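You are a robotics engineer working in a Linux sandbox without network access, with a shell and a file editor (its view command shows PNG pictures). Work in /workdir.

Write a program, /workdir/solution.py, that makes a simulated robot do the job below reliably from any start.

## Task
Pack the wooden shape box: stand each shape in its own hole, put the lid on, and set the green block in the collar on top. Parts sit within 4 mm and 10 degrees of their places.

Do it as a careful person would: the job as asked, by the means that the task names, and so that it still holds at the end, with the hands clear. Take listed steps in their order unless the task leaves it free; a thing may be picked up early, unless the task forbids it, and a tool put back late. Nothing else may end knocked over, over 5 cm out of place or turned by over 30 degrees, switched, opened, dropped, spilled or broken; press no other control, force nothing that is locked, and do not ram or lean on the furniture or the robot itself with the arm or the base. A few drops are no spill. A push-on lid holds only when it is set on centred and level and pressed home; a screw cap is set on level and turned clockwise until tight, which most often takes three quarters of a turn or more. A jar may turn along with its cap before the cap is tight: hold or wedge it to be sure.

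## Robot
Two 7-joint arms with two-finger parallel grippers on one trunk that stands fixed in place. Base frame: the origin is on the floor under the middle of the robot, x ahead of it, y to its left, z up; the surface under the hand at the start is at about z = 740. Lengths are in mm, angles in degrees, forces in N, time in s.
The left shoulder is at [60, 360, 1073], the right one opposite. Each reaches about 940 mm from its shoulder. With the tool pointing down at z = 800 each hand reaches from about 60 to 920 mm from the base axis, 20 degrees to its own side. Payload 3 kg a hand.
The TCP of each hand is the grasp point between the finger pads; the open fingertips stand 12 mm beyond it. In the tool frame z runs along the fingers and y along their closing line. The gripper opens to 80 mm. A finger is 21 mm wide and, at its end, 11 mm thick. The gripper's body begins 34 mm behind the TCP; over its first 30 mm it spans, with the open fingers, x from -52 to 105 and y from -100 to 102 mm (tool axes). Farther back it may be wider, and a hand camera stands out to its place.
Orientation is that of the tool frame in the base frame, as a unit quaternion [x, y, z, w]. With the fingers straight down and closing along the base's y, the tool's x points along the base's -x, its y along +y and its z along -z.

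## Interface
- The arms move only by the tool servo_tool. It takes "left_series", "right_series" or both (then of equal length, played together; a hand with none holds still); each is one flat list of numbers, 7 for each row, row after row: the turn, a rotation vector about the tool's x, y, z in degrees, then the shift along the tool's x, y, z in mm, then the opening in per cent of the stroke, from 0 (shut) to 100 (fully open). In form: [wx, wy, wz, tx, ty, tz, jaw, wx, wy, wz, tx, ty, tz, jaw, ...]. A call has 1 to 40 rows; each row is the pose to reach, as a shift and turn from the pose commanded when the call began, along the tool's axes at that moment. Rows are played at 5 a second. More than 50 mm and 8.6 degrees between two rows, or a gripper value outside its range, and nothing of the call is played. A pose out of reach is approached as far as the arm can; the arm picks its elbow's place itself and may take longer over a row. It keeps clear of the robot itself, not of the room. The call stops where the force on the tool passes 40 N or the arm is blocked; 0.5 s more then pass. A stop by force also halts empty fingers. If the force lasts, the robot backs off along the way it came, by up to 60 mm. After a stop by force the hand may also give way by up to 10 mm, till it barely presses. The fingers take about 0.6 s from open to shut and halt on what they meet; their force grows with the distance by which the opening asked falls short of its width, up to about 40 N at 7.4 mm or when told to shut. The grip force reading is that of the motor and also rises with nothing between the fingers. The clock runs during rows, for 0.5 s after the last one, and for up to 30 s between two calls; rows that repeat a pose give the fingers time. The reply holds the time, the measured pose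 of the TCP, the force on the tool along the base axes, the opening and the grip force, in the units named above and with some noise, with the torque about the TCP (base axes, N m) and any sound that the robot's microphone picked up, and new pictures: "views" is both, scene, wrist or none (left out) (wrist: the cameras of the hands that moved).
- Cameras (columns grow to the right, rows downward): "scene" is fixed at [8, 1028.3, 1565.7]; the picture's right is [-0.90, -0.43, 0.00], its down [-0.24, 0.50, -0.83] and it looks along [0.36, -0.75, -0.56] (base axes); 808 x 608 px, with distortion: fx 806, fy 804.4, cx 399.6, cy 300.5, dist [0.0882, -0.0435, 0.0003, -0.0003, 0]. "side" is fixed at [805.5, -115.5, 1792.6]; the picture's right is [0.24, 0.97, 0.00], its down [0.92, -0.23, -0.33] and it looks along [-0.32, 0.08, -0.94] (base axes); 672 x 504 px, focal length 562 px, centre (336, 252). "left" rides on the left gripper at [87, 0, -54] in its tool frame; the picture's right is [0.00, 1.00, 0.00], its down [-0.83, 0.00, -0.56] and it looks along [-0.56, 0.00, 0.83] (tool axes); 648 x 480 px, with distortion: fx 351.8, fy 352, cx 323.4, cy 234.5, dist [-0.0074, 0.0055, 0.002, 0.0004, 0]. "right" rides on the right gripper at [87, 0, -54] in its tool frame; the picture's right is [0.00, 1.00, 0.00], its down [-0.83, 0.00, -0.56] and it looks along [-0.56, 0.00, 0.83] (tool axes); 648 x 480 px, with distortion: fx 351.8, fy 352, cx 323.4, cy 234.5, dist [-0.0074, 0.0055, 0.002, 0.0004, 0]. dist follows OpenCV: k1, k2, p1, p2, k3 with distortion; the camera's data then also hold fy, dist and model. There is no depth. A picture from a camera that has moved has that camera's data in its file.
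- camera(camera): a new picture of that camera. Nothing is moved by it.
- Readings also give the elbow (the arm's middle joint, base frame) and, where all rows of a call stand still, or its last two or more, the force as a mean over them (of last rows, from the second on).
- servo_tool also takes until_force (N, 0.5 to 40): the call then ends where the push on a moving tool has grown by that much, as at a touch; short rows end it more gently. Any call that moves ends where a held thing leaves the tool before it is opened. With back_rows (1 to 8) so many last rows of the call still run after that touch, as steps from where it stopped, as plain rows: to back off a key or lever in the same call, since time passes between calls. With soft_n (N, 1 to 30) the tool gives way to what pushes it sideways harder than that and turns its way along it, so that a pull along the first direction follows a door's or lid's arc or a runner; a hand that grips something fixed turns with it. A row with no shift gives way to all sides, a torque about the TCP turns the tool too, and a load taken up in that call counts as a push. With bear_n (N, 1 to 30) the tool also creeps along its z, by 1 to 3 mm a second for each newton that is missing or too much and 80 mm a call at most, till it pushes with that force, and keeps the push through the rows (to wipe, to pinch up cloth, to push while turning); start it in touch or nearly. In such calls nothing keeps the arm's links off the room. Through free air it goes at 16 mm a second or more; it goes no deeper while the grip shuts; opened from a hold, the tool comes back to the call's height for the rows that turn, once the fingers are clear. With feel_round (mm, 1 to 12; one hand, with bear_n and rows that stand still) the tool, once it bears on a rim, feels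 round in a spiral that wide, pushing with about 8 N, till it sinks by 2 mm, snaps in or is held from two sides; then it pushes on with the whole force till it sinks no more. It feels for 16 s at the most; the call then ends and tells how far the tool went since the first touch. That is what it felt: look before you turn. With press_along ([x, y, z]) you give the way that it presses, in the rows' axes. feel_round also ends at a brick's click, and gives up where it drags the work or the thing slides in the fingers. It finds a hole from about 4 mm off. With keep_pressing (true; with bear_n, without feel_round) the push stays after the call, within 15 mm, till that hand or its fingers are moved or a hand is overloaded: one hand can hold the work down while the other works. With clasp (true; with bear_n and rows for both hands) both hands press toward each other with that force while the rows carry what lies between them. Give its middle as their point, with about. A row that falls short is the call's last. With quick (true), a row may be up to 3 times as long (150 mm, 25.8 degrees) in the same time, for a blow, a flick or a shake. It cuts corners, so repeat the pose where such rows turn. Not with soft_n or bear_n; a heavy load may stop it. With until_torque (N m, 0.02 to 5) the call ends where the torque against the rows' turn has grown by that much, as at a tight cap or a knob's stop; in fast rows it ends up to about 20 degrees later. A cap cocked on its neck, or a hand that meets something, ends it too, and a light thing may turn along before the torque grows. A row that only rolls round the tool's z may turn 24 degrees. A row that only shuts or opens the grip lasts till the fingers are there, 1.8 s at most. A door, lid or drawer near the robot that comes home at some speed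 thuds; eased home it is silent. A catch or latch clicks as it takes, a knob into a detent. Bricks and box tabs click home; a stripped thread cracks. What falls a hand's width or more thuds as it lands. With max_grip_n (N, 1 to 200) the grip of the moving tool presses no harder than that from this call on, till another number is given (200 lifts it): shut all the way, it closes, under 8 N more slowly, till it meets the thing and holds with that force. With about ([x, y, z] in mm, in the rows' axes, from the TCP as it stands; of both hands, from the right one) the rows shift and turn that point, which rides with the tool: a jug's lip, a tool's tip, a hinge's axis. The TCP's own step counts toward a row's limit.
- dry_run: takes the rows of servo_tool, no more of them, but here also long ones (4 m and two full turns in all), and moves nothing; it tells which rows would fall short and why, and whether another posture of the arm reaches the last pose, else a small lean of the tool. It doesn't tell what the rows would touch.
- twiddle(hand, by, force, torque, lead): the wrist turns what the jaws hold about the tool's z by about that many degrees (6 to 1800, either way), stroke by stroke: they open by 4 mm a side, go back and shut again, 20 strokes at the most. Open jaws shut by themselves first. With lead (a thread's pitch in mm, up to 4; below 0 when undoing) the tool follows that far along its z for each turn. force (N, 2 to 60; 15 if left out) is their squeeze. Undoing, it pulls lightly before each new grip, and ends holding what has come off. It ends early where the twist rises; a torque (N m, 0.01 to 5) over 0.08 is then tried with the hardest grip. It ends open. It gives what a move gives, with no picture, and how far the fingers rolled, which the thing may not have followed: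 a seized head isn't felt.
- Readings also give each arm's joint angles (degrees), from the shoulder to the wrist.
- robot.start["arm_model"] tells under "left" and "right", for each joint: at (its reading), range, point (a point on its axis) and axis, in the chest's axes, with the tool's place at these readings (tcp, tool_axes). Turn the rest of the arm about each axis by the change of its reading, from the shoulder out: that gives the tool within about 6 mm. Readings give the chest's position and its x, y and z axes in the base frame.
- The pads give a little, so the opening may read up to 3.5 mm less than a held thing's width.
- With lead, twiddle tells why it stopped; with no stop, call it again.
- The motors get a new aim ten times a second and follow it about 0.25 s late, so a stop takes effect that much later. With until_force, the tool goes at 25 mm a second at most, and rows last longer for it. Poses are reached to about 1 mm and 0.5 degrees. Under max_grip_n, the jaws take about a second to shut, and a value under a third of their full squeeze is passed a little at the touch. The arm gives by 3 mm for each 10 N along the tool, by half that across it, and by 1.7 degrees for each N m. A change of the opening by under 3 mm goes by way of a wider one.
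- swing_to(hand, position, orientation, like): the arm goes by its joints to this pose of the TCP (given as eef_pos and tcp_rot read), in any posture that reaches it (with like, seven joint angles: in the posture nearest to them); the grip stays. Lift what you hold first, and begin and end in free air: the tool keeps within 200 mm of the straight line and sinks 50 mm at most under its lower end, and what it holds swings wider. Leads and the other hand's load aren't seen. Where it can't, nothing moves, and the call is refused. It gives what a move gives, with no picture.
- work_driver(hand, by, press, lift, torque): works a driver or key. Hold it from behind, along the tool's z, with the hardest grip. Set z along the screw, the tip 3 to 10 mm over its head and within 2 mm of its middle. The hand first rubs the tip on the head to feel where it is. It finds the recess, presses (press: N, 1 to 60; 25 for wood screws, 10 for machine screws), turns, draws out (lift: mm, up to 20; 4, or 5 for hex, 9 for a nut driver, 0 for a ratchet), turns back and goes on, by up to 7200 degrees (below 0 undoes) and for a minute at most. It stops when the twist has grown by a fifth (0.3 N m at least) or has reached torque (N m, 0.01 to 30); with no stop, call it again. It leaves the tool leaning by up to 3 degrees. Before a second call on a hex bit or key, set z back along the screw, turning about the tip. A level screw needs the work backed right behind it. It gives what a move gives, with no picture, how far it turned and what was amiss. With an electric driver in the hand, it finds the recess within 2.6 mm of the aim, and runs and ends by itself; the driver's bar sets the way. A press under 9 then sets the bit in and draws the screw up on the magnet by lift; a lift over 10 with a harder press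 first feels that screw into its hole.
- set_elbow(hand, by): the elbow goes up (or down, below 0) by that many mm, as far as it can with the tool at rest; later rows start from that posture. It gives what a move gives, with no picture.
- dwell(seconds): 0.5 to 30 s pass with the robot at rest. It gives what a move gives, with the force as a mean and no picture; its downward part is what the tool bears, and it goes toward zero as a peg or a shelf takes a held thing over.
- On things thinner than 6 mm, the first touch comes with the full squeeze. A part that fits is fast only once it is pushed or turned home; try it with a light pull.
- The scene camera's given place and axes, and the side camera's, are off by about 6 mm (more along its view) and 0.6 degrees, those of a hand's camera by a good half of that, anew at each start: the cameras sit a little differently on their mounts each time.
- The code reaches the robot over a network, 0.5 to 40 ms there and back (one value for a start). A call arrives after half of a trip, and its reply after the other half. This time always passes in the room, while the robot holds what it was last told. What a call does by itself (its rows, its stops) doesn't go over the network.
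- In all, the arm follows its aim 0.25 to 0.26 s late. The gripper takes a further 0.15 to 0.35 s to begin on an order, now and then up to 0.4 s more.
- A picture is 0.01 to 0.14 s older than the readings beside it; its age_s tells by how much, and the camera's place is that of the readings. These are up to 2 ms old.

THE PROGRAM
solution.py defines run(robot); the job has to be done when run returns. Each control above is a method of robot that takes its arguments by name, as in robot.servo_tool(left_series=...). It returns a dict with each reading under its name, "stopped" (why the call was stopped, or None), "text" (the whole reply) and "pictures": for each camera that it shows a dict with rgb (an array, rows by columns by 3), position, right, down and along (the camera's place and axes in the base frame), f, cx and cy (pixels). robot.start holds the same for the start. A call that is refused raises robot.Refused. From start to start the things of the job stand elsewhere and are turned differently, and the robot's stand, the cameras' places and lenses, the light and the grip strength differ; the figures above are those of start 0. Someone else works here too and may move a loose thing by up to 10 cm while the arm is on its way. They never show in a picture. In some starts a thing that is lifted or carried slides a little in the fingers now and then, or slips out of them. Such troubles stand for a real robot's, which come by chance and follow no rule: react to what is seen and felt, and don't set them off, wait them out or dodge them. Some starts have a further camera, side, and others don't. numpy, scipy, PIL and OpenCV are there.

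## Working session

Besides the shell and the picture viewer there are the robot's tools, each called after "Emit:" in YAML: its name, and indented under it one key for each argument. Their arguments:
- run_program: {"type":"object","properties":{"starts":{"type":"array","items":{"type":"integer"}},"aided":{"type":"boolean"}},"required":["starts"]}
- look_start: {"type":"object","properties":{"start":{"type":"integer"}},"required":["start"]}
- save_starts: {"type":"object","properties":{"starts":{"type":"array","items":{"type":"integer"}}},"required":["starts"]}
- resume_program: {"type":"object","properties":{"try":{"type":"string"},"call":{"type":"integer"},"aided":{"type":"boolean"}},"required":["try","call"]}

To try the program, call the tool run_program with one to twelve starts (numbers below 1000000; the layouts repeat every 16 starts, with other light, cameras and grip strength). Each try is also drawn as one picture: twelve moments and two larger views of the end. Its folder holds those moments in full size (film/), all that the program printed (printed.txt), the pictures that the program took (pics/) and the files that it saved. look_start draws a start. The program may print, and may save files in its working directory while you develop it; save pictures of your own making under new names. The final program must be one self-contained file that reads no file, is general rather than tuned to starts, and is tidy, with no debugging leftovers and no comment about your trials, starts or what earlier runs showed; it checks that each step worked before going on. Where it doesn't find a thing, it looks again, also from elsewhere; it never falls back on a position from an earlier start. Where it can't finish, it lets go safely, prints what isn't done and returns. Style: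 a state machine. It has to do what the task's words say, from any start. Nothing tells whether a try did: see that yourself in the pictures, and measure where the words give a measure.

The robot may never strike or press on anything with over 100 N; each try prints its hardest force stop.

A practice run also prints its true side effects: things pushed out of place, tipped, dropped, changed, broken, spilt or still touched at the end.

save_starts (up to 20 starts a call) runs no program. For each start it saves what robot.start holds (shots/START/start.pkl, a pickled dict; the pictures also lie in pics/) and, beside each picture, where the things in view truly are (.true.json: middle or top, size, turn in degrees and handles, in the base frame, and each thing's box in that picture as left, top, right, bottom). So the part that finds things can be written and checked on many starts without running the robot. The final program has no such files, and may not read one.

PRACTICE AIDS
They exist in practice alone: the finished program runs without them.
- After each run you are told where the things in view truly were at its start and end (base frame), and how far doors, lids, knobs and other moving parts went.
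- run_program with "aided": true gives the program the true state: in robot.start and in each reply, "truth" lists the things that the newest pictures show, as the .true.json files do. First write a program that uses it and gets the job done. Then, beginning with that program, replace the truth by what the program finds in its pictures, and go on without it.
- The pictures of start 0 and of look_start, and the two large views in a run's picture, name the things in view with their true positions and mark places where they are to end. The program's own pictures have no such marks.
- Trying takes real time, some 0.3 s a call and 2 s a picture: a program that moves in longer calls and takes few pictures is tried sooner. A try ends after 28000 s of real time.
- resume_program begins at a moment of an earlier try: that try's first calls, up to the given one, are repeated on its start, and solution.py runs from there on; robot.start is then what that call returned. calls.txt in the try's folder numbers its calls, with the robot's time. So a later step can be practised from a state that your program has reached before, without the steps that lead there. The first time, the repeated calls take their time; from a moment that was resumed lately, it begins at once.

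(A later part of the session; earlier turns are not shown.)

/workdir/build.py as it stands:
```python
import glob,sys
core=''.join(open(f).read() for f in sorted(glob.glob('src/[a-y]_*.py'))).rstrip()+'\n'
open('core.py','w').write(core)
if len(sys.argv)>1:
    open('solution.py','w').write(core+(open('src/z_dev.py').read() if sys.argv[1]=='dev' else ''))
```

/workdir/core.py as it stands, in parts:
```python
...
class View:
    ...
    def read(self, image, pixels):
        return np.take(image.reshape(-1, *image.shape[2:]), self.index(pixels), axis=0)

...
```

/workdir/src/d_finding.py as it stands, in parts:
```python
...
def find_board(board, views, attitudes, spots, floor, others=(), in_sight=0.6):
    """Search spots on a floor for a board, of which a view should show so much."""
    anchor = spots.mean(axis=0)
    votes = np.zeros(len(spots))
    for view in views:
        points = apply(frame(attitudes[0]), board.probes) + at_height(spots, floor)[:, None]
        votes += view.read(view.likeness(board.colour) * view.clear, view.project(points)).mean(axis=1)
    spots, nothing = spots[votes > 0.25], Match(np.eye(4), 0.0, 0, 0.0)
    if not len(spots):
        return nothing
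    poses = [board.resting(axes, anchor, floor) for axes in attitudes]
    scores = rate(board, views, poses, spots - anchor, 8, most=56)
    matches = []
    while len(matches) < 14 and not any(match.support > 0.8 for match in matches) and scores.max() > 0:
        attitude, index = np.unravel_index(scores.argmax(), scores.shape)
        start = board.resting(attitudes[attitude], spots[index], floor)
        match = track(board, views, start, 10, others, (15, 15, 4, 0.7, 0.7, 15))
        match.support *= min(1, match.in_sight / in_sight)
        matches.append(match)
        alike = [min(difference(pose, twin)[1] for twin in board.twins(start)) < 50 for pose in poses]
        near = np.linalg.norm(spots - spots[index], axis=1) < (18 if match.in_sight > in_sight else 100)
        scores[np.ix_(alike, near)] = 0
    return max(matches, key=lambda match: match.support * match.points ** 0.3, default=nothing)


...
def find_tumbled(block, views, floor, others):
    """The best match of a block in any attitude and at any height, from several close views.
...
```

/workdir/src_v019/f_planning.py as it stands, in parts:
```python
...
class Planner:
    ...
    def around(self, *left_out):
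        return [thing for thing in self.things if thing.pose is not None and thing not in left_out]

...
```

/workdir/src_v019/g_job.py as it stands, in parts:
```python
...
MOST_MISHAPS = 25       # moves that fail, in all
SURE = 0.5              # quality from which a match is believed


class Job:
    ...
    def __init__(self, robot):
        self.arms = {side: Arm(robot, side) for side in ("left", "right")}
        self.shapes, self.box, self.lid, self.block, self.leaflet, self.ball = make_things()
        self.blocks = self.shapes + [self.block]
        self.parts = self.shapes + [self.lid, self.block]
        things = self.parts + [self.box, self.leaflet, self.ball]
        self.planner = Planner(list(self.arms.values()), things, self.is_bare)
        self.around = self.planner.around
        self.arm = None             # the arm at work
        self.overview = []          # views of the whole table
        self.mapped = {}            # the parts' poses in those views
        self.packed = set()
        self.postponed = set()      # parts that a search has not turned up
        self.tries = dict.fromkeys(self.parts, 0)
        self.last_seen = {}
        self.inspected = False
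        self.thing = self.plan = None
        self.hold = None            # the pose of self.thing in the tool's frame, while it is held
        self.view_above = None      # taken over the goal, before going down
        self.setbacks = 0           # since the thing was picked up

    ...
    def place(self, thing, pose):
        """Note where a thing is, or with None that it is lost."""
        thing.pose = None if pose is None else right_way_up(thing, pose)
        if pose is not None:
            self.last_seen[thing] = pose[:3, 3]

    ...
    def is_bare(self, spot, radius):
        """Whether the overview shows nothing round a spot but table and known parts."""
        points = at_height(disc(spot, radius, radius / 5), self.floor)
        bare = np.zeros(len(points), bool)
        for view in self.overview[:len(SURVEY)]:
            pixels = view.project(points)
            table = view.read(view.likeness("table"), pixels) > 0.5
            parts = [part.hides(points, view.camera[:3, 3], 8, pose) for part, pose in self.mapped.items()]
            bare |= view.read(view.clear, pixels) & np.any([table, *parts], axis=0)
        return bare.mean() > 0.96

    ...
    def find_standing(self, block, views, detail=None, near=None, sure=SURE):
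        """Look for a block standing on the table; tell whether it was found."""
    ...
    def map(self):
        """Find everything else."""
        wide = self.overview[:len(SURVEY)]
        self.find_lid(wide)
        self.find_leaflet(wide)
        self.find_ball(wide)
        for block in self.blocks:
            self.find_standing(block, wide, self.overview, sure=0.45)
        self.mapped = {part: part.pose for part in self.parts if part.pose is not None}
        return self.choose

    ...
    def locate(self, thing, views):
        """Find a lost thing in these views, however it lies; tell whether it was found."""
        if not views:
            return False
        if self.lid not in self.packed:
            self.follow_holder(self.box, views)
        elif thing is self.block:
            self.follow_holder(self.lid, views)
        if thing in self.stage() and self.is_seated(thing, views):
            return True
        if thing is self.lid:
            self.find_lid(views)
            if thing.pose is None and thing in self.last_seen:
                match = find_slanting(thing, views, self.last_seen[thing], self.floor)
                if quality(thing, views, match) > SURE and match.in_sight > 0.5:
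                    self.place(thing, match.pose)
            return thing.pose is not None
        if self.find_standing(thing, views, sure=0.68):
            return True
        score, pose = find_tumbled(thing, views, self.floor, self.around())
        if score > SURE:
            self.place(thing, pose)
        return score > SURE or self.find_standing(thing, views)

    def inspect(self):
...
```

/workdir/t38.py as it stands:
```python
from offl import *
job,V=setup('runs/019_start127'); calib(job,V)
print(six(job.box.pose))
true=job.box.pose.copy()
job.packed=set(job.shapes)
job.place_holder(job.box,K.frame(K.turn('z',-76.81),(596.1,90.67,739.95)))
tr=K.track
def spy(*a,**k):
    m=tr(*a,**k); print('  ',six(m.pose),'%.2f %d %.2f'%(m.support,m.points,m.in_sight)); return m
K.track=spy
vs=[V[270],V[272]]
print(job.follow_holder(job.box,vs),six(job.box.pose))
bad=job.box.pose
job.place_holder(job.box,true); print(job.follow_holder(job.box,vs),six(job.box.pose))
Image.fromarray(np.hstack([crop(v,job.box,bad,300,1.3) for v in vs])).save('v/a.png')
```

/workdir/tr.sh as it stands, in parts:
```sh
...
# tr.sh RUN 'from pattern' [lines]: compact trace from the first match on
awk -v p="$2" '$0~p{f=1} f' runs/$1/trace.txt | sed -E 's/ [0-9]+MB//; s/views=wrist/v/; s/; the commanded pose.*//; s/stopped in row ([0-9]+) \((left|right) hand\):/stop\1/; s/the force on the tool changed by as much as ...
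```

View /workdir/v/b.png

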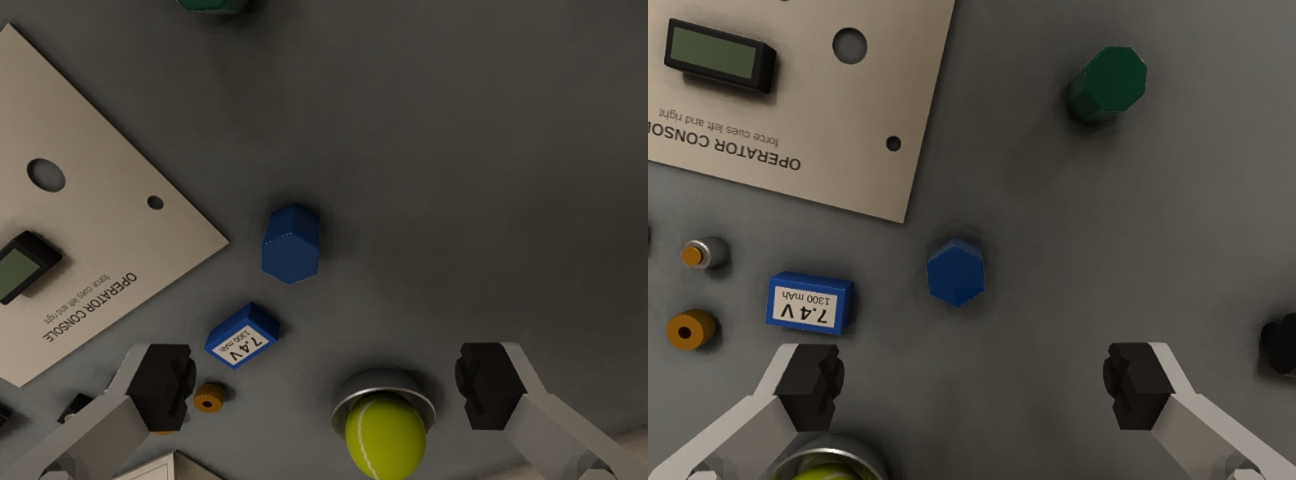

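```bash
cd /workdir && export OMP_NUM_THREADS=1 && grep -n "mapped" src/*.py && python3 - <<'E'
p='src/d_finding.py'; s=open(p).read()
s=s.replace("""    while len(matches) < 14 and not any(match.support > 0.8 for match in matches) and scores.max() > 0:
""","""    while len(matches) < (5 if any(match.support > 0.8 for match in matches) else 14) and scores.max() > 0:
""")
open(p,'w').write(s)
p='src/g_job.py'; s=open(p).read()
s=s.replace("""        if self.find_standing(thing, views, sure=0.68):
            return True
        score, pose = find_tumbled(thing, views, self.floor, self.around())
        if score > SURE:
            self.place(thing, pose)
        return score > SURE or self.find_standing(thing, views)
""","""        if self.find_standing(thing, views, sure=VERY_SURE):
            return True
        score, pose = find_tumbled(thing, views, self.floor, self.around())
        if score > VERY_SURE or score > SURE and self.is_bare(pose[:3, 3], 8):
            self.place(thing, pose)
            return True
        return self.find_standing(thing, views)
""")
s=s.replace("""SURE = 0.5              # quality from which a match is believed
""","""SURE = 0.5              # quality from which a match is believed
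VERY_SURE = 0.68        # the same where something else could be taken for the thing
""")
s=s.replace("self.mapped = {part: part.pose for part in self.parts if part.pose is not None}","self.mapped = {thing: thing.pose for thing in self.parts + [self.box] if thing.pose is not None}")
s=s.replace("self.mapped = {}            # the parts' poses in those views","self.mapped = {}            # the poses of the box and the parts in those views")
s=s.replace("nothing round a spot but table and known parts.","nothing round a spot but the table, the box and known parts.")
open(p,'w').write(s)
E
python3 build.py; sed -i '$d' t38.py; python3 t38.py; cat src/f_planning.py
```

```text
src/g_job.py:40:        self.mapped = {}            # the parts' poses in those views
src/g_job.py:150:            parts = [part.hides(points, view.camera[:3, 3], 8, pose) for part, pose in self.mapped.items()]
src/g_job.py:294:        self.mapped = {part: part.pose for part in self.parts if part.pose is not None}
[645.11 125.13 739.57 -90.02   0.03]
   [599.22  88.52 739.71 -78.1    0.01] 0.02 220 1.00
   [708.46 125.98 740.14 -89.57   0.21] 0.81 86 0.77
   [644.87 125.47 739.9  -89.57   0.12] 0.99 200 0.99
   [644.65 176.45 739.64 -89.59   0.32] 0.41 168 0.91
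   [702.42  73.77 741.67 -93.67   0.13] 0.11 92 0.90
   [703.44 172.14 740.1  -90.45   0.07] 0.04 81 0.71
True [644.87 125.47 739.9  -89.57   0.12]
   [644.85 125.46 739.91 -89.57   0.09] 0.99 200 0.99
True [644.85 125.46 739.91 -89.57   0.09]
# ---------------------------------------------------------------------------- planning

LOOK_HEIGHT = 85.0      # of the hand over its place when it looks at a thing
RELEASE = 7.0           # by so much the fingers open to let go
SLIGHT_TILT = 25.0      # up to this a thing counts as standing


@dataclass
class Grasp:
    arm: Arm
    tool: np.ndarray
    width: float
    opening: float
    cost: float


@dataclass
class Plan:
    thing: Thing
    grasp: Grasp
    goal: np.ndarray
    packs: bool         # the goal is the thing's seat, not a stop on the table
    cost: float


def right_way_up(thing, pose):
    """The same pose with the thing's top upward, if both its ends are alike."""
    return pose @ thing.flip if pose[2, 2] < 0 and thing.flip is not None else pose


def ways_to_hold(thing, pitches, askew):
    """Tool poses that hold the thing near an end, each with the width held and a cost.

    With askew, a standing block may also be held across its corners, and a lying one by its two ends.
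    """
    axes, middle = thing.pose[:3, :3], thing.pose[:3, 3]
    part = thing.prisms[-1]
    if SLIGHT_TILT < tilt(thing.pose) < 180 - SLIGHT_TILT:
        across = unit(np.cross(UP, axes[:, 2]))
        options = [(across, UP, axes[:, 2] * along + UP * lift, lift / 2 + 3 * (abs(along) != 10))
                   for along in (10, -10, 17, -17, 0) for lift in (0, 4, 8, 13) if along * axes[2, 2] > -3]
        if askew and abs(axes[2, 2]) < 0.35:
            options += [(np.cross(across, UP), UP, across * aside + UP * lift, 6 + lift / 2 + abs(aside) / 2)
                        for aside in (0, 7, -7) for lift in (0, 6, 12)]
    else:
        top = axes[:, 2] * np.sign(axes[2, 2])
        depth = 4.5 if isinstance(thing, Block) else 1.5
        angles = [(angle, 0.0) for angle in thing.grips]
        if askew and isinstance(thing, Block):
            angles += [(angle, 14.0) for angle in range(0, 180, 15)
                       if min(abs(wrapped(2 * (angle - grip))) for grip in thing.grips) > 20]
        options = [(axes @ turn("z", angle)[:, 0], top, top * (part.high - depth), cost) for angle, cost in angles]
    for closing, top, offset, cost in options:
        extent = np.vstack([at_height(part.outline, z) for z in (part.low, part.high)]) @ (closing @ axes)
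        width = np.ptp(extent) + 0.7
        place = middle + offset + closing * (extent.max() + extent.min()) / 2
        for side, pitch in itertools.product((1, -1), pitches):
            upright = np.column_stack([np.cross(top, side * closing), side * closing, -top])
            yield frame(upright @ turn("y", pitch), place + top * abs(pitch) / 12 * abs(top @ axes[:, 2])), width, cost


class Planner:
    """Chooses grasps, places and routes among the things whose poses are known."""
    PITCHES = (0, 10, -10, 20, -20, 28, -28, 36, -34)

    def __init__(self, arms, things, is_bare):
        self.arms, self.things, self.is_bare = arms, things, is_bare
        self.floor = TABLE
        self.failures = []      # arm and tool pose of what did not work

    def around(self, *left_out):
        return [thing for thing in self.things if thing.pose is not None and thing not in left_out]

    def reluctance(self, arm, tool):
        """The cost of a tool pose, apart from the room that it has. One that has failed twice is ruled out."""
        cost = arm.strain(tool) + (180 - tilt(tool)) * 0.35
        if not np.isfinite(cost):
            return cost
        failed = sum(other is arm and np.all(np.less(difference(pose, tool), (20, 15)))
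                     for other, pose in self.failures)
        return cost + 14 * failed if failed < 2 else np.inf

    def grasps(self, thing, pitches, askew=True):
        """The grasps that are within reach and have room."""
        others, grasps = self.around(thing), []
        for tool, width, cost in ways_to_hold(thing, pitches, askew):
            if thing.distance(apply(tool, HAND_SKIN)).min() < 4:
                continue
            for arm in self.arms:
                effort = self.reluctance(arm, tool)
                if not np.isfinite(effort + arm.strain(raised(tool, LOOK_HEIGHT))):
                    continue
                effort += cost + np.linalg.norm(arm.pose[:2, 3] - tool[:2, 3]) / 150
                effort += abs(arm.coordinates(tool)[3] - arm.coordinates(arm.pose)[3]) / 70
                for play, penalty in ((13, 0), (7, 6)):
                    room = clearance(tool, width + play, others, self.floor - 4)
                    if room > 1:
                        grasps.append(Grasp(arm, tool, width, width + play, effort + penalty + 2.5 * max(0, 7 - room)))
                    if room >= 7:
                        break
        return sorted(grasps, key=lambda grasp: grasp.cost)

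    def placing(self, arm, thing, hold, width, goals, limit=np.inf):
        """The cheapest of the goals for a thing held like this, as its cost and pose."""
        best = (limit, None)
        tools = [(goal, goal @ inverse(hold)) for goal in goals]
        for effort, goal, tool in sorted(((self.reluctance(arm, tool), goal, tool) for goal, tool in tools),
                                         key=lambda entry: entry[0]):
            if effort >= best[0]:
                break
            room = clearance(raised(tool, 3), width + RELEASE, self.around(thing), self.floor)
            cost = effort + 3 * max(0, 5 - room)
            if room > 0.5 and cost < best[0] and np.isfinite(arm.strain(raised(tool, LOOK_HEIGHT))):
                best = (cost, goal)
        return best

    def cheapest(self, thing, grasps, goals_for, packs):
        best = None
        for grasp in grasps:
            limit = np.inf if best is None else best.cost - grasp.cost
            if limit <= 0:
                break
            hold = inverse(grasp.tool) @ thing.pose
            cost, goal = self.placing(grasp.arm, thing, hold, grasp.width, goals_for(grasp), limit)
            if goal is not None:
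                best = Plan(thing, grasp, goal, packs, grasp.cost + cost)
        return best

    def is_taken(self, thing, seat):
        """Whether a stray block lies on the way down to a seat."""
        points = np.vstack([apply(raised(seat, height), thing.hull) for height in (0, 15, 30, 45)])
        return any(isinstance(other, Block) and other.distance(points).min() < 2 for other in self.around(thing))

    def direct(self, thing, seat, askew=False):
        """A plan that takes a standing thing straight to its seat."""
        if tilt(thing.pose) > SLIGHT_TILT or self.is_taken(thing, seat):
            return None
        return self.cheapest(thing, self.grasps(thing, self.PITCHES, askew), lambda grasp: thing.twins(seat), True)

    def free_spots(self, thing):
        """Bare places on the table with room for a thing, those first that both arms reach well."""
        spots = grid(np.arange(330, 700, 30), np.arange(-450, 560, 30))
        points = at_height(spots, self.floor + 15)
        room = np.min([other.distance(points) for other in self.around(thing)], axis=0) - thing.radius
        far = np.max([np.linalg.norm(spots - arm.shoulder[:2], axis=1) for arm in self.arms], axis=0)
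        cost = np.maximum(far, 620) / 10 + np.maximum(75 - room, 0) + np.maximum(400 - spots[:, 0], 0) / 10
        chosen = []
        for index in np.argsort(cost):
            if (room[index] > 20 and all(np.linalg.norm(spots[index] - spot) > 70 for spot in chosen)
                    and self.is_bare(spots[index], thing.radius + 10)):
                chosen.append(spots[index])
                if len(chosen) == 5:
                    break
        return chosen

    def on_table(self, thing, attitude, spot, yaws=range(0, 360, 30)):
        return [thing.resting(turn("z", yaw) @ attitude, spot, self.floor) for yaw in yaws]

    def relay(self, thing, seat):
        """A plan that stands a thing on the table so that it can go to its seat from there."""
        lying = tilt(thing.pose) > SLIGHT_TILT
        ends = [np.eye(3)] + ([thing.flip[:3, :3]] if lying and thing.flip is not None else [])
        best, start = None, thing.pose
        changes = [thing.resting(end, (0, 0), self.floor) @ inverse(start) for end in ends]
        pitches = (47, 44, 51) if tilt(start) > 80 else self.PITCHES + (44, -43, 52)
        grasps = [grasp for grasp in self.grasps(thing, pitches, askew=not lying)
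                  if any(clearance(change @ grasp.tool, grasp.width, [], self.floor) > -1 for change in changes)]
        for spot in self.free_spots(thing)[:3] if grasps else ():
            for yaw, end in itertools.product(range(0, 360 // thing.symmetry, 30), ends):
                goals = self.on_table(thing, end, spot, yaw + np.arange(0, 360, 360 / thing.symmetry))
                plan = self.cheapest(thing, grasps[:40], lambda grasp: goals, False)
                if plan and (best is None or plan.cost + 3 < best.cost):
                    thing.pose = right_way_up(thing, plan.goal)
                    onward = self.direct(thing, seat)
                    thing.pose = start
                    plan.cost += onward.cost + 15 if onward else np.inf
                    if onward and (best is None or plan.cost < best.cost):
                        best = plan
            if best:
                break
        return best

    def shift(self, thing):
        """A plan that takes a standing thing to a free place well away from where it is."""
        goals = [goal for spot in self.free_spots(thing) if np.linalg.norm(spot - thing.pose[:2, 3]) > 150
                 for goal in self.on_table(thing, np.eye(3), spot)]
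        return self.cheapest(thing, self.grasps(thing, self.PITCHES)[:40], lambda grasp: goals, False)

    def is_in_the_way(self, other, thing, seat):
        """Whether there would be a plan for a thing without the other one."""
        pose, other.pose = other.pose, None
        plan = self.plan(thing, seat)
        other.pose = pose
        return plan is not None

    def rearrange(self, thing):
        """A plan that lays a tumbled thing in the open, where it can be stood up."""
        axis = thing.pose[:3, 2]
        standing = abs(axis[2]) > np.cos(np.radians(SLIGHT_TILT))
        grasps = self.grasps(thing, (-28, -36, -40) if standing else self.PITCHES)
        spots = self.free_spots(thing)[:2]

        def goals_for(grasp):
            level = unit(np.cross(grasp.tool[:3, 1], UP)) if standing else unit(axis * (1, 1, 0))
            goals = []
            for target in (level, -level) if standing else (level,):
                laying = swing(axis, target) @ thing.pose[:3, :3]
                yaws = np.array([0, 45, -45, 180, 135, -135]) - heading(target)
                goals += [goal for spot in spots for goal in self.on_table(thing, laying, spot, yaws)
                          if goal[0, 2] < 0 or thing.flip is not None]
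            return goals

        return self.cheapest(thing, grasps[:40], goals_for, False)

    def plan(self, thing, seat):
        """The next move of a thing toward its seat."""
        plans = [self.direct(thing, seat)]
        if not plans[0] or plans[0].cost > 22:
            plans = [self.direct(thing, seat, askew=True)]
        if not plans[0] or plans[0].cost > 45:
            plans.append(self.relay(thing, seat))
        plans = [plan for plan in plans if plan]
        if not plans and tilt(thing.pose) > SLIGHT_TILT:
            return self.rearrange(thing)
        return min(plans, key=lambda plan: plan.cost, default=None)

    def route(self, arm, goal, carried=None, hold=None):
        """Corners of a free way to a pose: up, across, perhaps nearer the body, and down."""
        load = None if carried is None else apply(hold, carried.hull)
        opening = max(arm.opening, arm.width)
        for height, detour in itertools.product((125, 140, 160, 190, 240, 300), (False, True)):
            first, last = (raised(pose, max(0, self.floor + height - pose[2, 3])) for pose in (arm.pose, goal))
            corners = [first] + [arm.within(pose, 380, 540) for pose in (first, last) if detour] + [last]
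            level = arm.path(corners, 25)[len(arm.path(corners[:1], 25)):]
            if all(250 < arm.posture(pose)[0] < 713
                   and clearance(pose, opening, self.around(carried), self.floor, load) > 11 for pose in level):
                return corners + [goal]
        raise Trouble("there is no free way")
```

```bash
cd /workdir && python3 build.py dev && sed -n 88,93p runs/019_start125/calls.txt | cut -c1-160
```

```text
88 226.7 s servo_tool
89 228.2 s servo_tool
90 228.2 s dry_run
91 231.3 s servo_tool
92 231.4 s dry_run
93 236.1 s servo_tool
```

Emit:
resume_program:
  try: "019_start125"
  call: 89
  aided: false

```text
start 125: the program ran to its end; ended at 844 s after 250 calls; force stops 0; side effects: none; picture: runs/020_start125/film.png
truly, at the start (base frame, mm): square shape middle [802.0, 258.0, 760.0], turned -68.0 degrees; oval shape middle [795.0, 184.0, 760.0], turned 126.0 degrees; hexagon shape middle [709.0, -191.0, 760.0], turned -100.0 degrees; rectangle shape middle [593.0, 71.0, 760.0], turned 155.0 degrees; diamond shape middle [428.0, 36.0, 760.0], turned -76.0 degrees; star shape middle [540.0, -48.0, 760.0], turned -157.0 degrees; parallelogram shape middle [473.0, -103.0, 760.0], turned -36.0 degrees; clover shape middle [668.0, 25.0, 760.0], turned -141.0 degrees; shape box lid middle [673.0, 542.0, 772.0], turned 90.0 degrees; top block middle [579.0, -136.0, 760.0], turned 58.0 degrees; shape box middle [645.0, 225.0, 764.0], turned -90.0 degrees; face plate middle [615.0, -365.0, 748.0], turned -89.0 degrees
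truly, at the end (base frame, mm): square shape middle [581.0, 289.0, 790.0], turned -160.0 degrees; oval shape middle [581.0, 225.0, 790.0], turned -1.0 degrees; hexagon shape middle [581.0, 162.0, 790.0], turned -91.0 degrees; rectangle shape middle [645.0, 289.0, 790.0], turned 89.0 degrees; diamond shape middle [646.0, 161.0, 790.0], turned 1.0 degrees; star shape middle [709.0, 286.0, 790.0], turned -163.0 degrees; parallelogram shape middle [709.0, 225.0, 790.0], turned 89.0 degrees; clover shape middle [709.0, 161.0, 790.0], turned -135.0 degrees; shape box lid middle [645.0, 226.0, 802.0], turned 0.0 degrees; top block middle [645.0, 225.0, 840.0], turned -179.0 degrees; face plate middle [615.0, -365.0, 748.0], turned -89.0 degrees; console case middle [648.0, -665.0, 761.0], turned -90.0 degrees
The box is packed.
```

```bash
cd /workdir && grep -E "^(SEARCH|TROUBLE|RECOVER|PUT_ASIDE|DOUBT)|located|plan clover" runs/020_start125/trace.txt | cut -c1-140 | head -30; cat sum.sh; sed -i "s/^SEED, P_BOX.*/SEED, P_BOX, P_MOVE, P_DROP, LATE = 3, 0.05, 0.1, {'any': 0.25, 'clover': 0.7, 'star': 0.6, 'lid': 0.5, 'green block': 0.5}, ()/" src/z_dev.py && python3 build.py dev; df -h /workdir | tail -1
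```

```text
SEARCH star 39s 314MB
  located True [709.0, 289.0, 789.0, -90.0, 0.0] truth None
SEARCH parallelogram 41s 314MB
  located True [709.0, 225.0, 789.0, -90.0, 0.0] truth None
SEARCH clover 43s 314MB
  located False None truth None
  located True [697.0, 72.0, 760.0, -180.0, 89.0] truth None
  plan clover right TABLE 2.16 pick [697.0, 62.0, 760.0, 90.0, 0.0, 0.0] put [460.0, -30.0, 761.0, 180.0, -1.0, 0.0] w 42.94 55.94
  plan clover left TABLE 0.27 pick [698.0, 62.0, 760.0, -89.0, 0.0, 0.0] put [460.0, -30.0, 761.0, -0.0, 1.0, 0.0] w 42.94 55.94
SEARCH clover 130s 314MB
  located True [451.0, -30.0, 760.0, -13.0, 90.0] truth None
  plan clover left TABLE 47.27 pick [461.0, -30.0, 760.0, 0.0, 51.0, 0.0] put [450.0, -30.0, 769.0, -180.0, -39.0, 0.0] w 42.94 55.94
  plan clover left TABLE 46.68 pick [460.0, -30.0, 760.0, -0.0, 51.0, 0.0] put [450.0, -30.0, 769.0, -120.0, -39.0, 0.0] w 42.94 55.94
  plan clover left packs 0.64 pick [450.0, -30.0, 775.0, -165.0, -0.0, 0.0] put [709.0, 161.0, 805.0, -135.0, -0.0, 0.0] w 36.09 49.09
  plan clover left packs 0.02 pick [449.0, -30.0, 775.0, -165.0, -0.0, 0.0] put [709.0, 161.0, 805.0, -135.0, -0.0, 0.0] w 36.09 49.09
  plan clover left packs 0.02 pick [398.0, 24.0, 775.0, -168.0, 0.0, 0.0] put [709.0, 161.0, 805.0, -135.0, -0.0, 0.0] w 36.09 49.09
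#!/bin/bash
for d in "$@"; do f=$d/trace.txt; echo "${d#runs/}: $(grep -E '^(LOOK|GRASP|INSERT|SEARCH|SET_DOWN|TROUBLE|DOUBT|SEEK_BOX|PUT_ASIDE) ' $f | awk '{print $1}' | sort | uniq -c | awk '{printf "%s:%s ",tolower($2),$1}') feel:$(grep -c feel_round $f) holderF:$(grep -c 'holder False' $f) unmapped:$(grep -c 'map .* None' $f) cal:$(grep -c '  cal ' $f) $(grep '^FINISH' $f | awk '{print $(NF-1),$NF}')"; done
/dev/vda        252G  3.1G   79G   4% /
```

Emit:
run_program:
  starts: [129,130,131,132]
  aided: true

```text
start 129: the program ran to its end; ended at 621 s after 252 calls; force stops 1, the hardest at 40 N; side effects: none; picture: runs/021_start129/film.png
truly, at the start (base frame, mm): square shape middle [369.0, -191.0, 760.0], turned 112.0 degrees; oval shape middle [622.0, 25.0, 760.0], turned -177.0 degrees; hexagon shape middle [624.0, -192.0, 760.0], turned -46.0 degrees; rectangle shape middle [673.0, -7.0, 760.0], turned 178.0 degrees; diamond shape middle [542.0, -179.0, 760.0], turned 6.0 degrees; star shape middle [799.0, -65.0, 760.0], turned 127.0 degrees; parallelogram shape middle [721.0, -92.0, 760.0], turned 157.0 degrees; clover shape middle [775.0, -250.0, 760.0], turned -62.0 degrees; shape box lid middle [506.0, 476.0, 772.0], turned 133.0 degrees; top block middle [564.0, -8.0, 760.0], turned -20.0 degrees; shape box middle [595.0, 175.0, 764.0], turned -90.0 degrees; battery pack middle [710.0, -330.0, 749.0], turned -84.0 degrees; shape set leaflet middle [879.0, 238.0, 873.0], turned -95.0 degrees; rumble motor middle [695.0, -405.0, 751.0], turned -90.0 degrees; face plate middle [565.0, -415.0, 748.0], turned -89.0 degrees; brass thumb nut middle [750.0, -405.0, 748.0], turned -90.0 degrees
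truly, at the end (base frame, mm): square shape middle [530.0, 238.0, 790.0], turned 110.0 degrees; oval shape middle [531.0, 176.0, 790.0], turned 179.0 degrees; hexagon shape middle [532.0, 111.0, 790.0], turned 90.0 degrees; rectangle shape middle [596.0, 239.0, 790.0], turned -91.0 degrees; diamond shape middle [595.0, 111.0, 790.0], turned -178.0 degrees; star shape middle [657.0, 239.0, 790.0], turned 125.0 degrees; parallelogram shape middle [658.0, 174.0, 790.0], turned 90.0 degrees; clover shape middle [658.0, 110.0, 790.0], turned 135.0 degrees; shape box lid middle [596.0, 176.0, 802.0], turned 90.0 degrees; top block middle [596.0, 176.0, 840.0], turned 89.0 degrees; face plate middle [565.0, -415.0, 748.0], turned -89.0 degrees; rumble motor middle [695.0, -460.0, 751.0], turned -90.0 degrees; console case middle [598.0, -715.0, 761.0], turned -90.0 degrees; joystick module middle [700.0, -520.0, 758.0], turned -78.0 degrees; rumble motor middle [695.0, -405.0, 751.0], turned -90.0 degrees
Trouble: dropped
The parallelogram slipped out of the fingers.
Trouble: dropped
The clover slipped out of the fingers.
Trouble: dropped
The rectangle slipped out of the fingers.
The box is packed.

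start 130: the program ran to its end; ended at 945 s after 361 calls; force stops 0; side effects: none; picture: runs/021_start130/film.png
truly, at the start (base frame, mm): square shape middle [508.0, -149.0, 760.0], turned 94.0 degrees; oval shape middle [397.0, 170.0, 760.0], turned 146.0 degrees; hexagon shape middle [730.0, -139.0, 760.0], turned 6.0 degrees; rectangle shape middle [753.0, 115.0, 760.0], turned -112.0 degrees; diamond shape middle [653.0, -78.0, 760.0], turned -41.0 degrees; star shape middle [436.0, 4.0, 760.0], turned -99.0 degrees; parallelogram shape middle [540.0, -64.0, 760.0], turned -151.0 degrees; clover shape middle [331.0, -148.0, 760.0], turned -75.0 degrees; shape box lid middle [589.0, 473.0, 772.0], turned 61.0 degrees; top block middle [674.0, 8.0, 760.0], turned -74.0 degrees; shape box middle [595.0, 175.0, 764.0], turned -90.0 degrees; battery pack middle [710.0, -330.0, 749.0], turned -84.0 degrees; tennis ball middle [830.0, -305.0, 777.0], turned 81.0 degrees; face plate middle [565.0, -415.0, 748.0], turned -89.0 degrees; rumble motor middle [695.0, -405.0, 751.0], turned -90.0 degrees; odds dish middle [830.0, -305.0, 753.0], turned 81.0 degrees
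truly, at the end (base frame, mm): square shape middle [530.0, 238.0, 790.0], turned -70.0 degrees; hexagon shape middle [532.0, 111.0, 790.0], turned 30.0 degrees; rectangle shape middle [595.0, 240.0, 790.0], turned -90.0 degrees; diamond shape middle [595.0, 112.0, 790.0], turned 180.0 degrees; star shape middle [659.0, 236.0, 790.0], turned -162.0 degrees; parallelogram shape middle [660.0, 175.0, 790.0], turned -90.0 degrees; clover shape middle [658.0, 110.0, 790.0], turned -45.0 degrees; shape box lid middle [594.0, 174.0, 802.0], turned -90.0 degrees; top block middle [593.0, 173.0, 840.0], turned -91.0 degrees; face plate middle [565.0, -415.0, 748.0], turned -89.0 degrees; rumble motor middle [695.0, -460.0, 751.0], turned -90.0 degrees; console case middle [598.0, -715.0, 761.0], turned -90.0 degrees; rumble motor middle [695.0, -405.0, 751.0], turned -90.0 degrees; joystick module middle [700.0, -520.0, 758.0], turned -78.0 degrees
Trouble: dropped
The star slipped out of the fingers.
Trouble: stopped in row 13 (left hand): the held thing left the tool; the commanded pose is now the measured one
The parallelogram slipped out of the fingers.
Trouble: dropped
The rectangle slipped out of the fingers.
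Trouble: stopped in row 9 (left hand): the held thing left the tool; the commanded pose is now the measured one
The parallelogram slipped out of the fingers.
Trouble: dropped
The green block slipped out of the fingers.
Trouble: stopped in row 9 (right hand): the held thing left the tool; the commanded pose is now the measured one
The green block slipped out of the fingers.
The box is packed.

start 131: the program ran to its end; ended at 1638 s after 577 calls; force stops 0; side effects: none; picture: runs/021_start131/film.png
truly, at the start (base frame, mm): square shape middle [450.0, 108.0, 760.0], turned -146.0 degrees; oval shape middle [563.0, 23.0, 760.0], turned -155.0 degrees; hexagon shape middle [740.0, -28.0, 760.0], turned 85.0 degrees; rectangle shape middle [751.0, 127.0, 760.0], turned 31.0 degrees; diamond shape middle [645.0, -3.0, 760.0], turned 126.0 degrees; star shape middle [479.0, -63.0, 760.0], turned -118.0 degrees; parallelogram shape middle [430.0, -141.0, 760.0], turned 7.0 degrees; clover shape middle [420.0, -204.0, 760.0], turned -71.0 degrees; shape box lid middle [582.0, 442.0, 772.0], turned -170.0 degrees; top block middle [671.0, -211.0, 760.0], turned 69.0 degrees; shape box middle [595.0, 175.0, 764.0], turned -90.0 degrees; battery pack middle [710.0, -330.0, 749.0], turned -84.0 degrees; tennis ball middle [812.0, -288.0, 777.0], turned 98.0 degrees; face plate middle [565.0, -415.0, 748.0], turned -89.0 degrees; odds dish middle [812.0, -288.0, 753.0], turned 98.0 degrees; rumble motor middle [695.0, -405.0, 751.0], turned -90.0 degrees
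truly, at the end (base frame, mm): square shape middle [530.0, 238.0, 790.0], turned -70.0 degrees; oval shape middle [530.0, 174.0, 790.0], turned 179.0 degrees; hexagon shape middle [532.0, 111.0, 790.0], turned 90.0 degrees; rectangle shape middle [594.0, 238.0, 790.0], turned 90.0 degrees; diamond shape middle [595.0, 112.0, 790.0], turned 1.0 degrees; star shape middle [661.0, 240.0, 790.0], turned -89.0 degrees; parallelogram shape middle [659.0, 176.0, 790.0], turned 88.0 degrees; clover shape middle [658.0, 112.0, 790.0], turned 135.0 degrees; shape box lid middle [596.0, 176.0, 802.0], turned -180.0 degrees; top block middle [596.0, 176.0, 840.0], turned -180.0 degrees; face plate middle [565.0, -415.0, 748.0], turned -89.0 degrees; rumble motor middle [695.0, -460.0, 751.0], turned -90.0 degrees; console case middle [598.0, -715.0, 761.0], turned -90.0 degrees; joystick module middle [700.0, -520.0, 758.0], turned -78.0 degrees; rumble motor middle [695.0, -405.0, 751.0], turned -90.0 degrees
Trouble: dropped
The star slipped out of the fingers.
Trouble: dropped
The parallelogram slipped out of the fingers.
Trouble: dropped
The clover slipped out of the fingers.
Trouble: dropped
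The rectangle slipped out of the fingers.
Trouble: dropped
The green block slipped out of the fingers.
The box is packed.

start 132: the program ran to its end; ended at 675 s after 264 calls; force stops 0; side effects: none; picture: runs/021_start132/film.png
truly, at the start (base frame, mm): square shape middle [494.0, -125.0, 760.0], turned -104.0 degrees; oval shape middle [578.0, -46.0, 760.0], turned 36.0 degrees; hexagon shape middle [392.0, -37.0, 760.0], turned -53.0 degrees; rectangle shape middle [678.0, 16.0, 760.0], turned -161.0 degrees; diamond shape middle [401.0, -240.0, 760.0], turned 102.0 degrees; star shape middle [772.0, -99.0, 760.0], turned -44.0 degrees; parallelogram shape middle [655.0, -117.0, 760.0], turned -170.0 degrees; clover shape middle [500.0, -11.0, 760.0], turned -124.0 degrees; shape box lid middle [452.0, 459.0, 772.0], turned 167.0 degrees; top block middle [687.0, -232.0, 760.0], turned 66.0 degrees; shape box middle [595.0, 175.0, 764.0], turned -90.0 degrees; battery pack middle [710.0, -330.0, 749.0], turned -84.0 degrees; shape set leaflet middle [871.0, 208.0, 873.0], turned -100.0 degrees; rumble motor middle [695.0, -405.0, 751.0], turned -90.0 degrees; face plate middle [565.0, -415.0, 748.0], turned -89.0 degrees; tennis ball middle [851.0, -212.0, 777.0], turned 63.0 degrees
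truly, at the end (base frame, mm): square shape middle [531.0, 239.0, 790.0], turned 109.0 degrees; oval shape middle [530.0, 175.0, 790.0], turned 0.0 degrees; hexagon shape middle [530.0, 112.0, 790.0], turned -90.0 degrees; rectangle shape middle [595.0, 239.0, 790.0], turned 89.0 degrees; diamond shape middle [594.0, 110.0, 790.0], turned -180.0 degrees; star shape middle [660.0, 239.0, 790.0], turned -89.0 degrees; parallelogram shape middle [659.0, 176.0, 790.0], turned 90.0 degrees; clover shape middle [658.0, 111.0, 790.0], turned -136.0 degrees; shape box lid middle [594.0, 175.0, 802.0], turned 1.0 degrees; top block middle [594.0, 174.0, 840.0], turned -134.0 degrees; face plate middle [565.0, -415.0, 748.0], turned -89.0 degrees; rumble motor middle [695.0, -460.0, 751.0], turned -90.0 degrees; console case middle [598.0, -715.0, 761.0], turned -90.0 degrees; rumble motor middle [695.0, -405.0, 751.0], turned -90.0 degrees; joystick module middle [700.0, -520.0, 758.0], turned -78.0 degrees
Trouble: dropped
The clover slipped out of the fingers.
Trouble: dropped
The square slipped out of the fingers.
Trouble: dropped
The star slipped out of the fingers.
The box is packed.
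```

```bash
cd /workdir && ./sum.sh runs/021*; n=$(grep -n "stopped in" runs/021_start129/trace.txt | grep -v "as was asked" | head -1 | cut -d: -f1); sed -n "$((n-14)),$((n+8))p" runs/021_start129/trace.txt | sed -E 's/\.0\b//g; s/, /,/g; s/ [0-9]+MB//' | cut -c1-190; echo; grep -E "SABOT|^(SEARCH|DOUBT|PUT_ASIDE|SET_DOWN|SEEK)|located|thing False" runs/021_start131/trace.txt | sed -E 's/\.0\b//g; s/, /,/g; s/ [0-9]+MB//' | cut -c1-110 | head -70
```

```text
021_start129: grasp:14 insert:10 look:14 search:3  feel:0 holderF:0 unmapped:0 cal:2 110s 319MB
021_start130: grasp:24 insert:10 look:24 search:7 set_down:3 trouble:2  feel:0 holderF:0 unmapped:0 cal:2 209s 316MB
021_start131: doubt:1 grasp:29 insert:10 look:33 search:13 seek_box:1 set_down:4  feel:0 holderF:1 unmapped:0 cal:2 519s 324MB
021_start132: grasp:14 insert:9 look:14 search:3 seek_box:1  feel:0 holderF:1 unmapped:0 cal:2 138s 319MB
  seated rectangle True q 0.90 sup 0.90 n 80 [-0.4,0.9,0.3,-0.6,0.4]
  seated diamond True q 0.95 sup 0.95 n 64 [0.8,0.1,-1.1,1.9,0.6]
  seated square True q 0.83 sup 0.83 n 77 [1.4,-1.1,1.6,0,1.2]
  seated oval True q 0.83 sup 0.83 n 77 [-0.6,-0,0.1,-2.2,0.3]
  seated hexagon True q 0.85 sup 0.85 n 66 [0.4,0.9,-0.3,0.3,0.9]
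CHOOSE star 104s
  plan lid left packs 2.34 pick [505,476,804,-2,0,0] put [595,175,833,-135,0,-0] w 48.74 61.74
LOOK lid 104s
  #210 l 534 [506.2,476,903.3] w 62.3 F [0.3,-0.2,0.1] views=wrist 
  thing True q 1.00 sup 1.00 n 204 [505.72,476.13,740.12,43.25,0]
  plan lid left packs 0.05 pick [506,476,804,-2,0,0] put [595,175,833,-135,0,-0] w 48.74 61.74
GRASP lid 104s
  #211 l 536.1 [505.6,476,834.8] w 62.3 F [0.7,-0.2,0.1] views=wrist 
  #212 l 539.1 [506.6,476.1,801.9] w 62.3 F [-0.7,-0.4,0.6] until_force=6 
  #213 l 540 [506.5,475.8,802.2] w 56 F [0.3,-0.6,-0.7] stopped in row 1 (left hand): the force on the tool passed its limit at 40 N (the readings are from after the 
  #214 l 541.1 [506.4,475.9,802] w 61.9 F [-0.6,0.4,-0.4] 
  #215 l 542.9 [507.2,475,862.4] w 61.9 F [0.5,-0.1,-0.1] 
CHOOSE lid 104s
  plan lid left packs 0.7 pick [506,476,804,-47,0,0] put [595,175,833,-90,0,-0] w 48.74 61.74
LOOK lid 105s
  #217 l 546.1 [505.5,476.7,903.2] w 61.9 F [-0.3,-0.1,0.5] views=wrist 
  thing True q 0.98 sup 0.98 n 194 [506.48,476.32,740.12,43.3,0.01]
  plan lid left packs 0.05 pick [506,476,804,-47,0,0] put [595,175,833,-90,0,-0] w 48.74 61.74

SABOTAGE drop star 9 19
SEARCH star 33s
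  located True [569,90,808,42,0] truth (52,[571,90,808],-103,0)
SABOTAGE drop parallelogram 8 21
SEARCH parallelogram 44s
  located True [507,-35,760,35,0] truth (81,[507,-35,760],35,0)
SABOTAGE drop clover 13 19
SEARCH clover 49s
  located False None truth (112,[603,40,761],84,90)
  located False None truth (118,[603,40,761],84,90)
  located False None truth (124,[603,40,761],84,90)
  located False None truth (132,[603,40,761],84,90)
  located False None truth (148,[603,40,761],84,90)
  located False None truth (154,[603,40,761],84,90)
  located False None truth (160,[603,40,761],84,90)
  located False None truth (174,[603,40,761],84,90)
  located False None truth (180,[603,40,761],84,90)
  located False None truth (186,[603,40,761],84,90)
SABOTAGE drop rectangle 10 26
SEARCH rectangle 320s
  located False None truth (204,[755,40,752],37,90)
  located False None truth (210,[755,40,752],37,90)
  located True [593,238,790,-90,0] truth (216,[755,40,752],37,90)
SABOTAGE box [4.35,-97.08,0,0,0,-3.24]
SEEK_BOX oval 359s
DOUBT oval 366s
SEARCH clover 366s
  located False None truth (314,[606,47,761],87,90)
  located True [607,47,760,-51,89] truth (320,[606,47,761],87,90)
SET_DOWN clover 403s
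  thing False q 0.11 sup 0.13 n 60 [459.08,-24.05,759.62,45.32,0]
SEARCH clover 405s
  located True [452,-30,760,-1,89] truth (340,[452,-30,761],88,90)
SET_DOWN clover 417s
SEARCH rectangle 425s
  located True [744,59,760,127,0] truth (381,[755,40,752],37,90)
  thing False q 0.41 sup 0.41 n 64 [753.9,39.26,759.61,37.5,0]
SEARCH rectangle 429s
  located True [593,239,790,-90,0] truth (393,[755,40,752],37,90)
SEARCH rectangle 433s
  located True [744,59,760,126,0] truth (403,[755,40,752],37,90)
  thing False q 0.47 sup 0.47 n 64 [751.42,43.29,759.61,126.11,0]
SEARCH rectangle 436s
  located True [593,239,790,-90,0] truth (411,[755,40,752],37,90)
SEARCH rectangle 440s
  located True [745,58,760,127,0] truth (421,[755,40,752],37,90)
  thing False q 0.47 sup 0.47 n 64 [760.06,45.73,759.62,37.31,0]
SEARCH rectangle 443s
  located True [756,41,751,60,90] truth (429,[755,40,752],37,90)
SET_DOWN rectangle 491s
SET_DOWN rectangle 498s
SABOTAGE drop green block 17 22
SEARCH green block 506s
  located True [607,115,840,-105,0] truth (558,[607,115,840],163,0)
```

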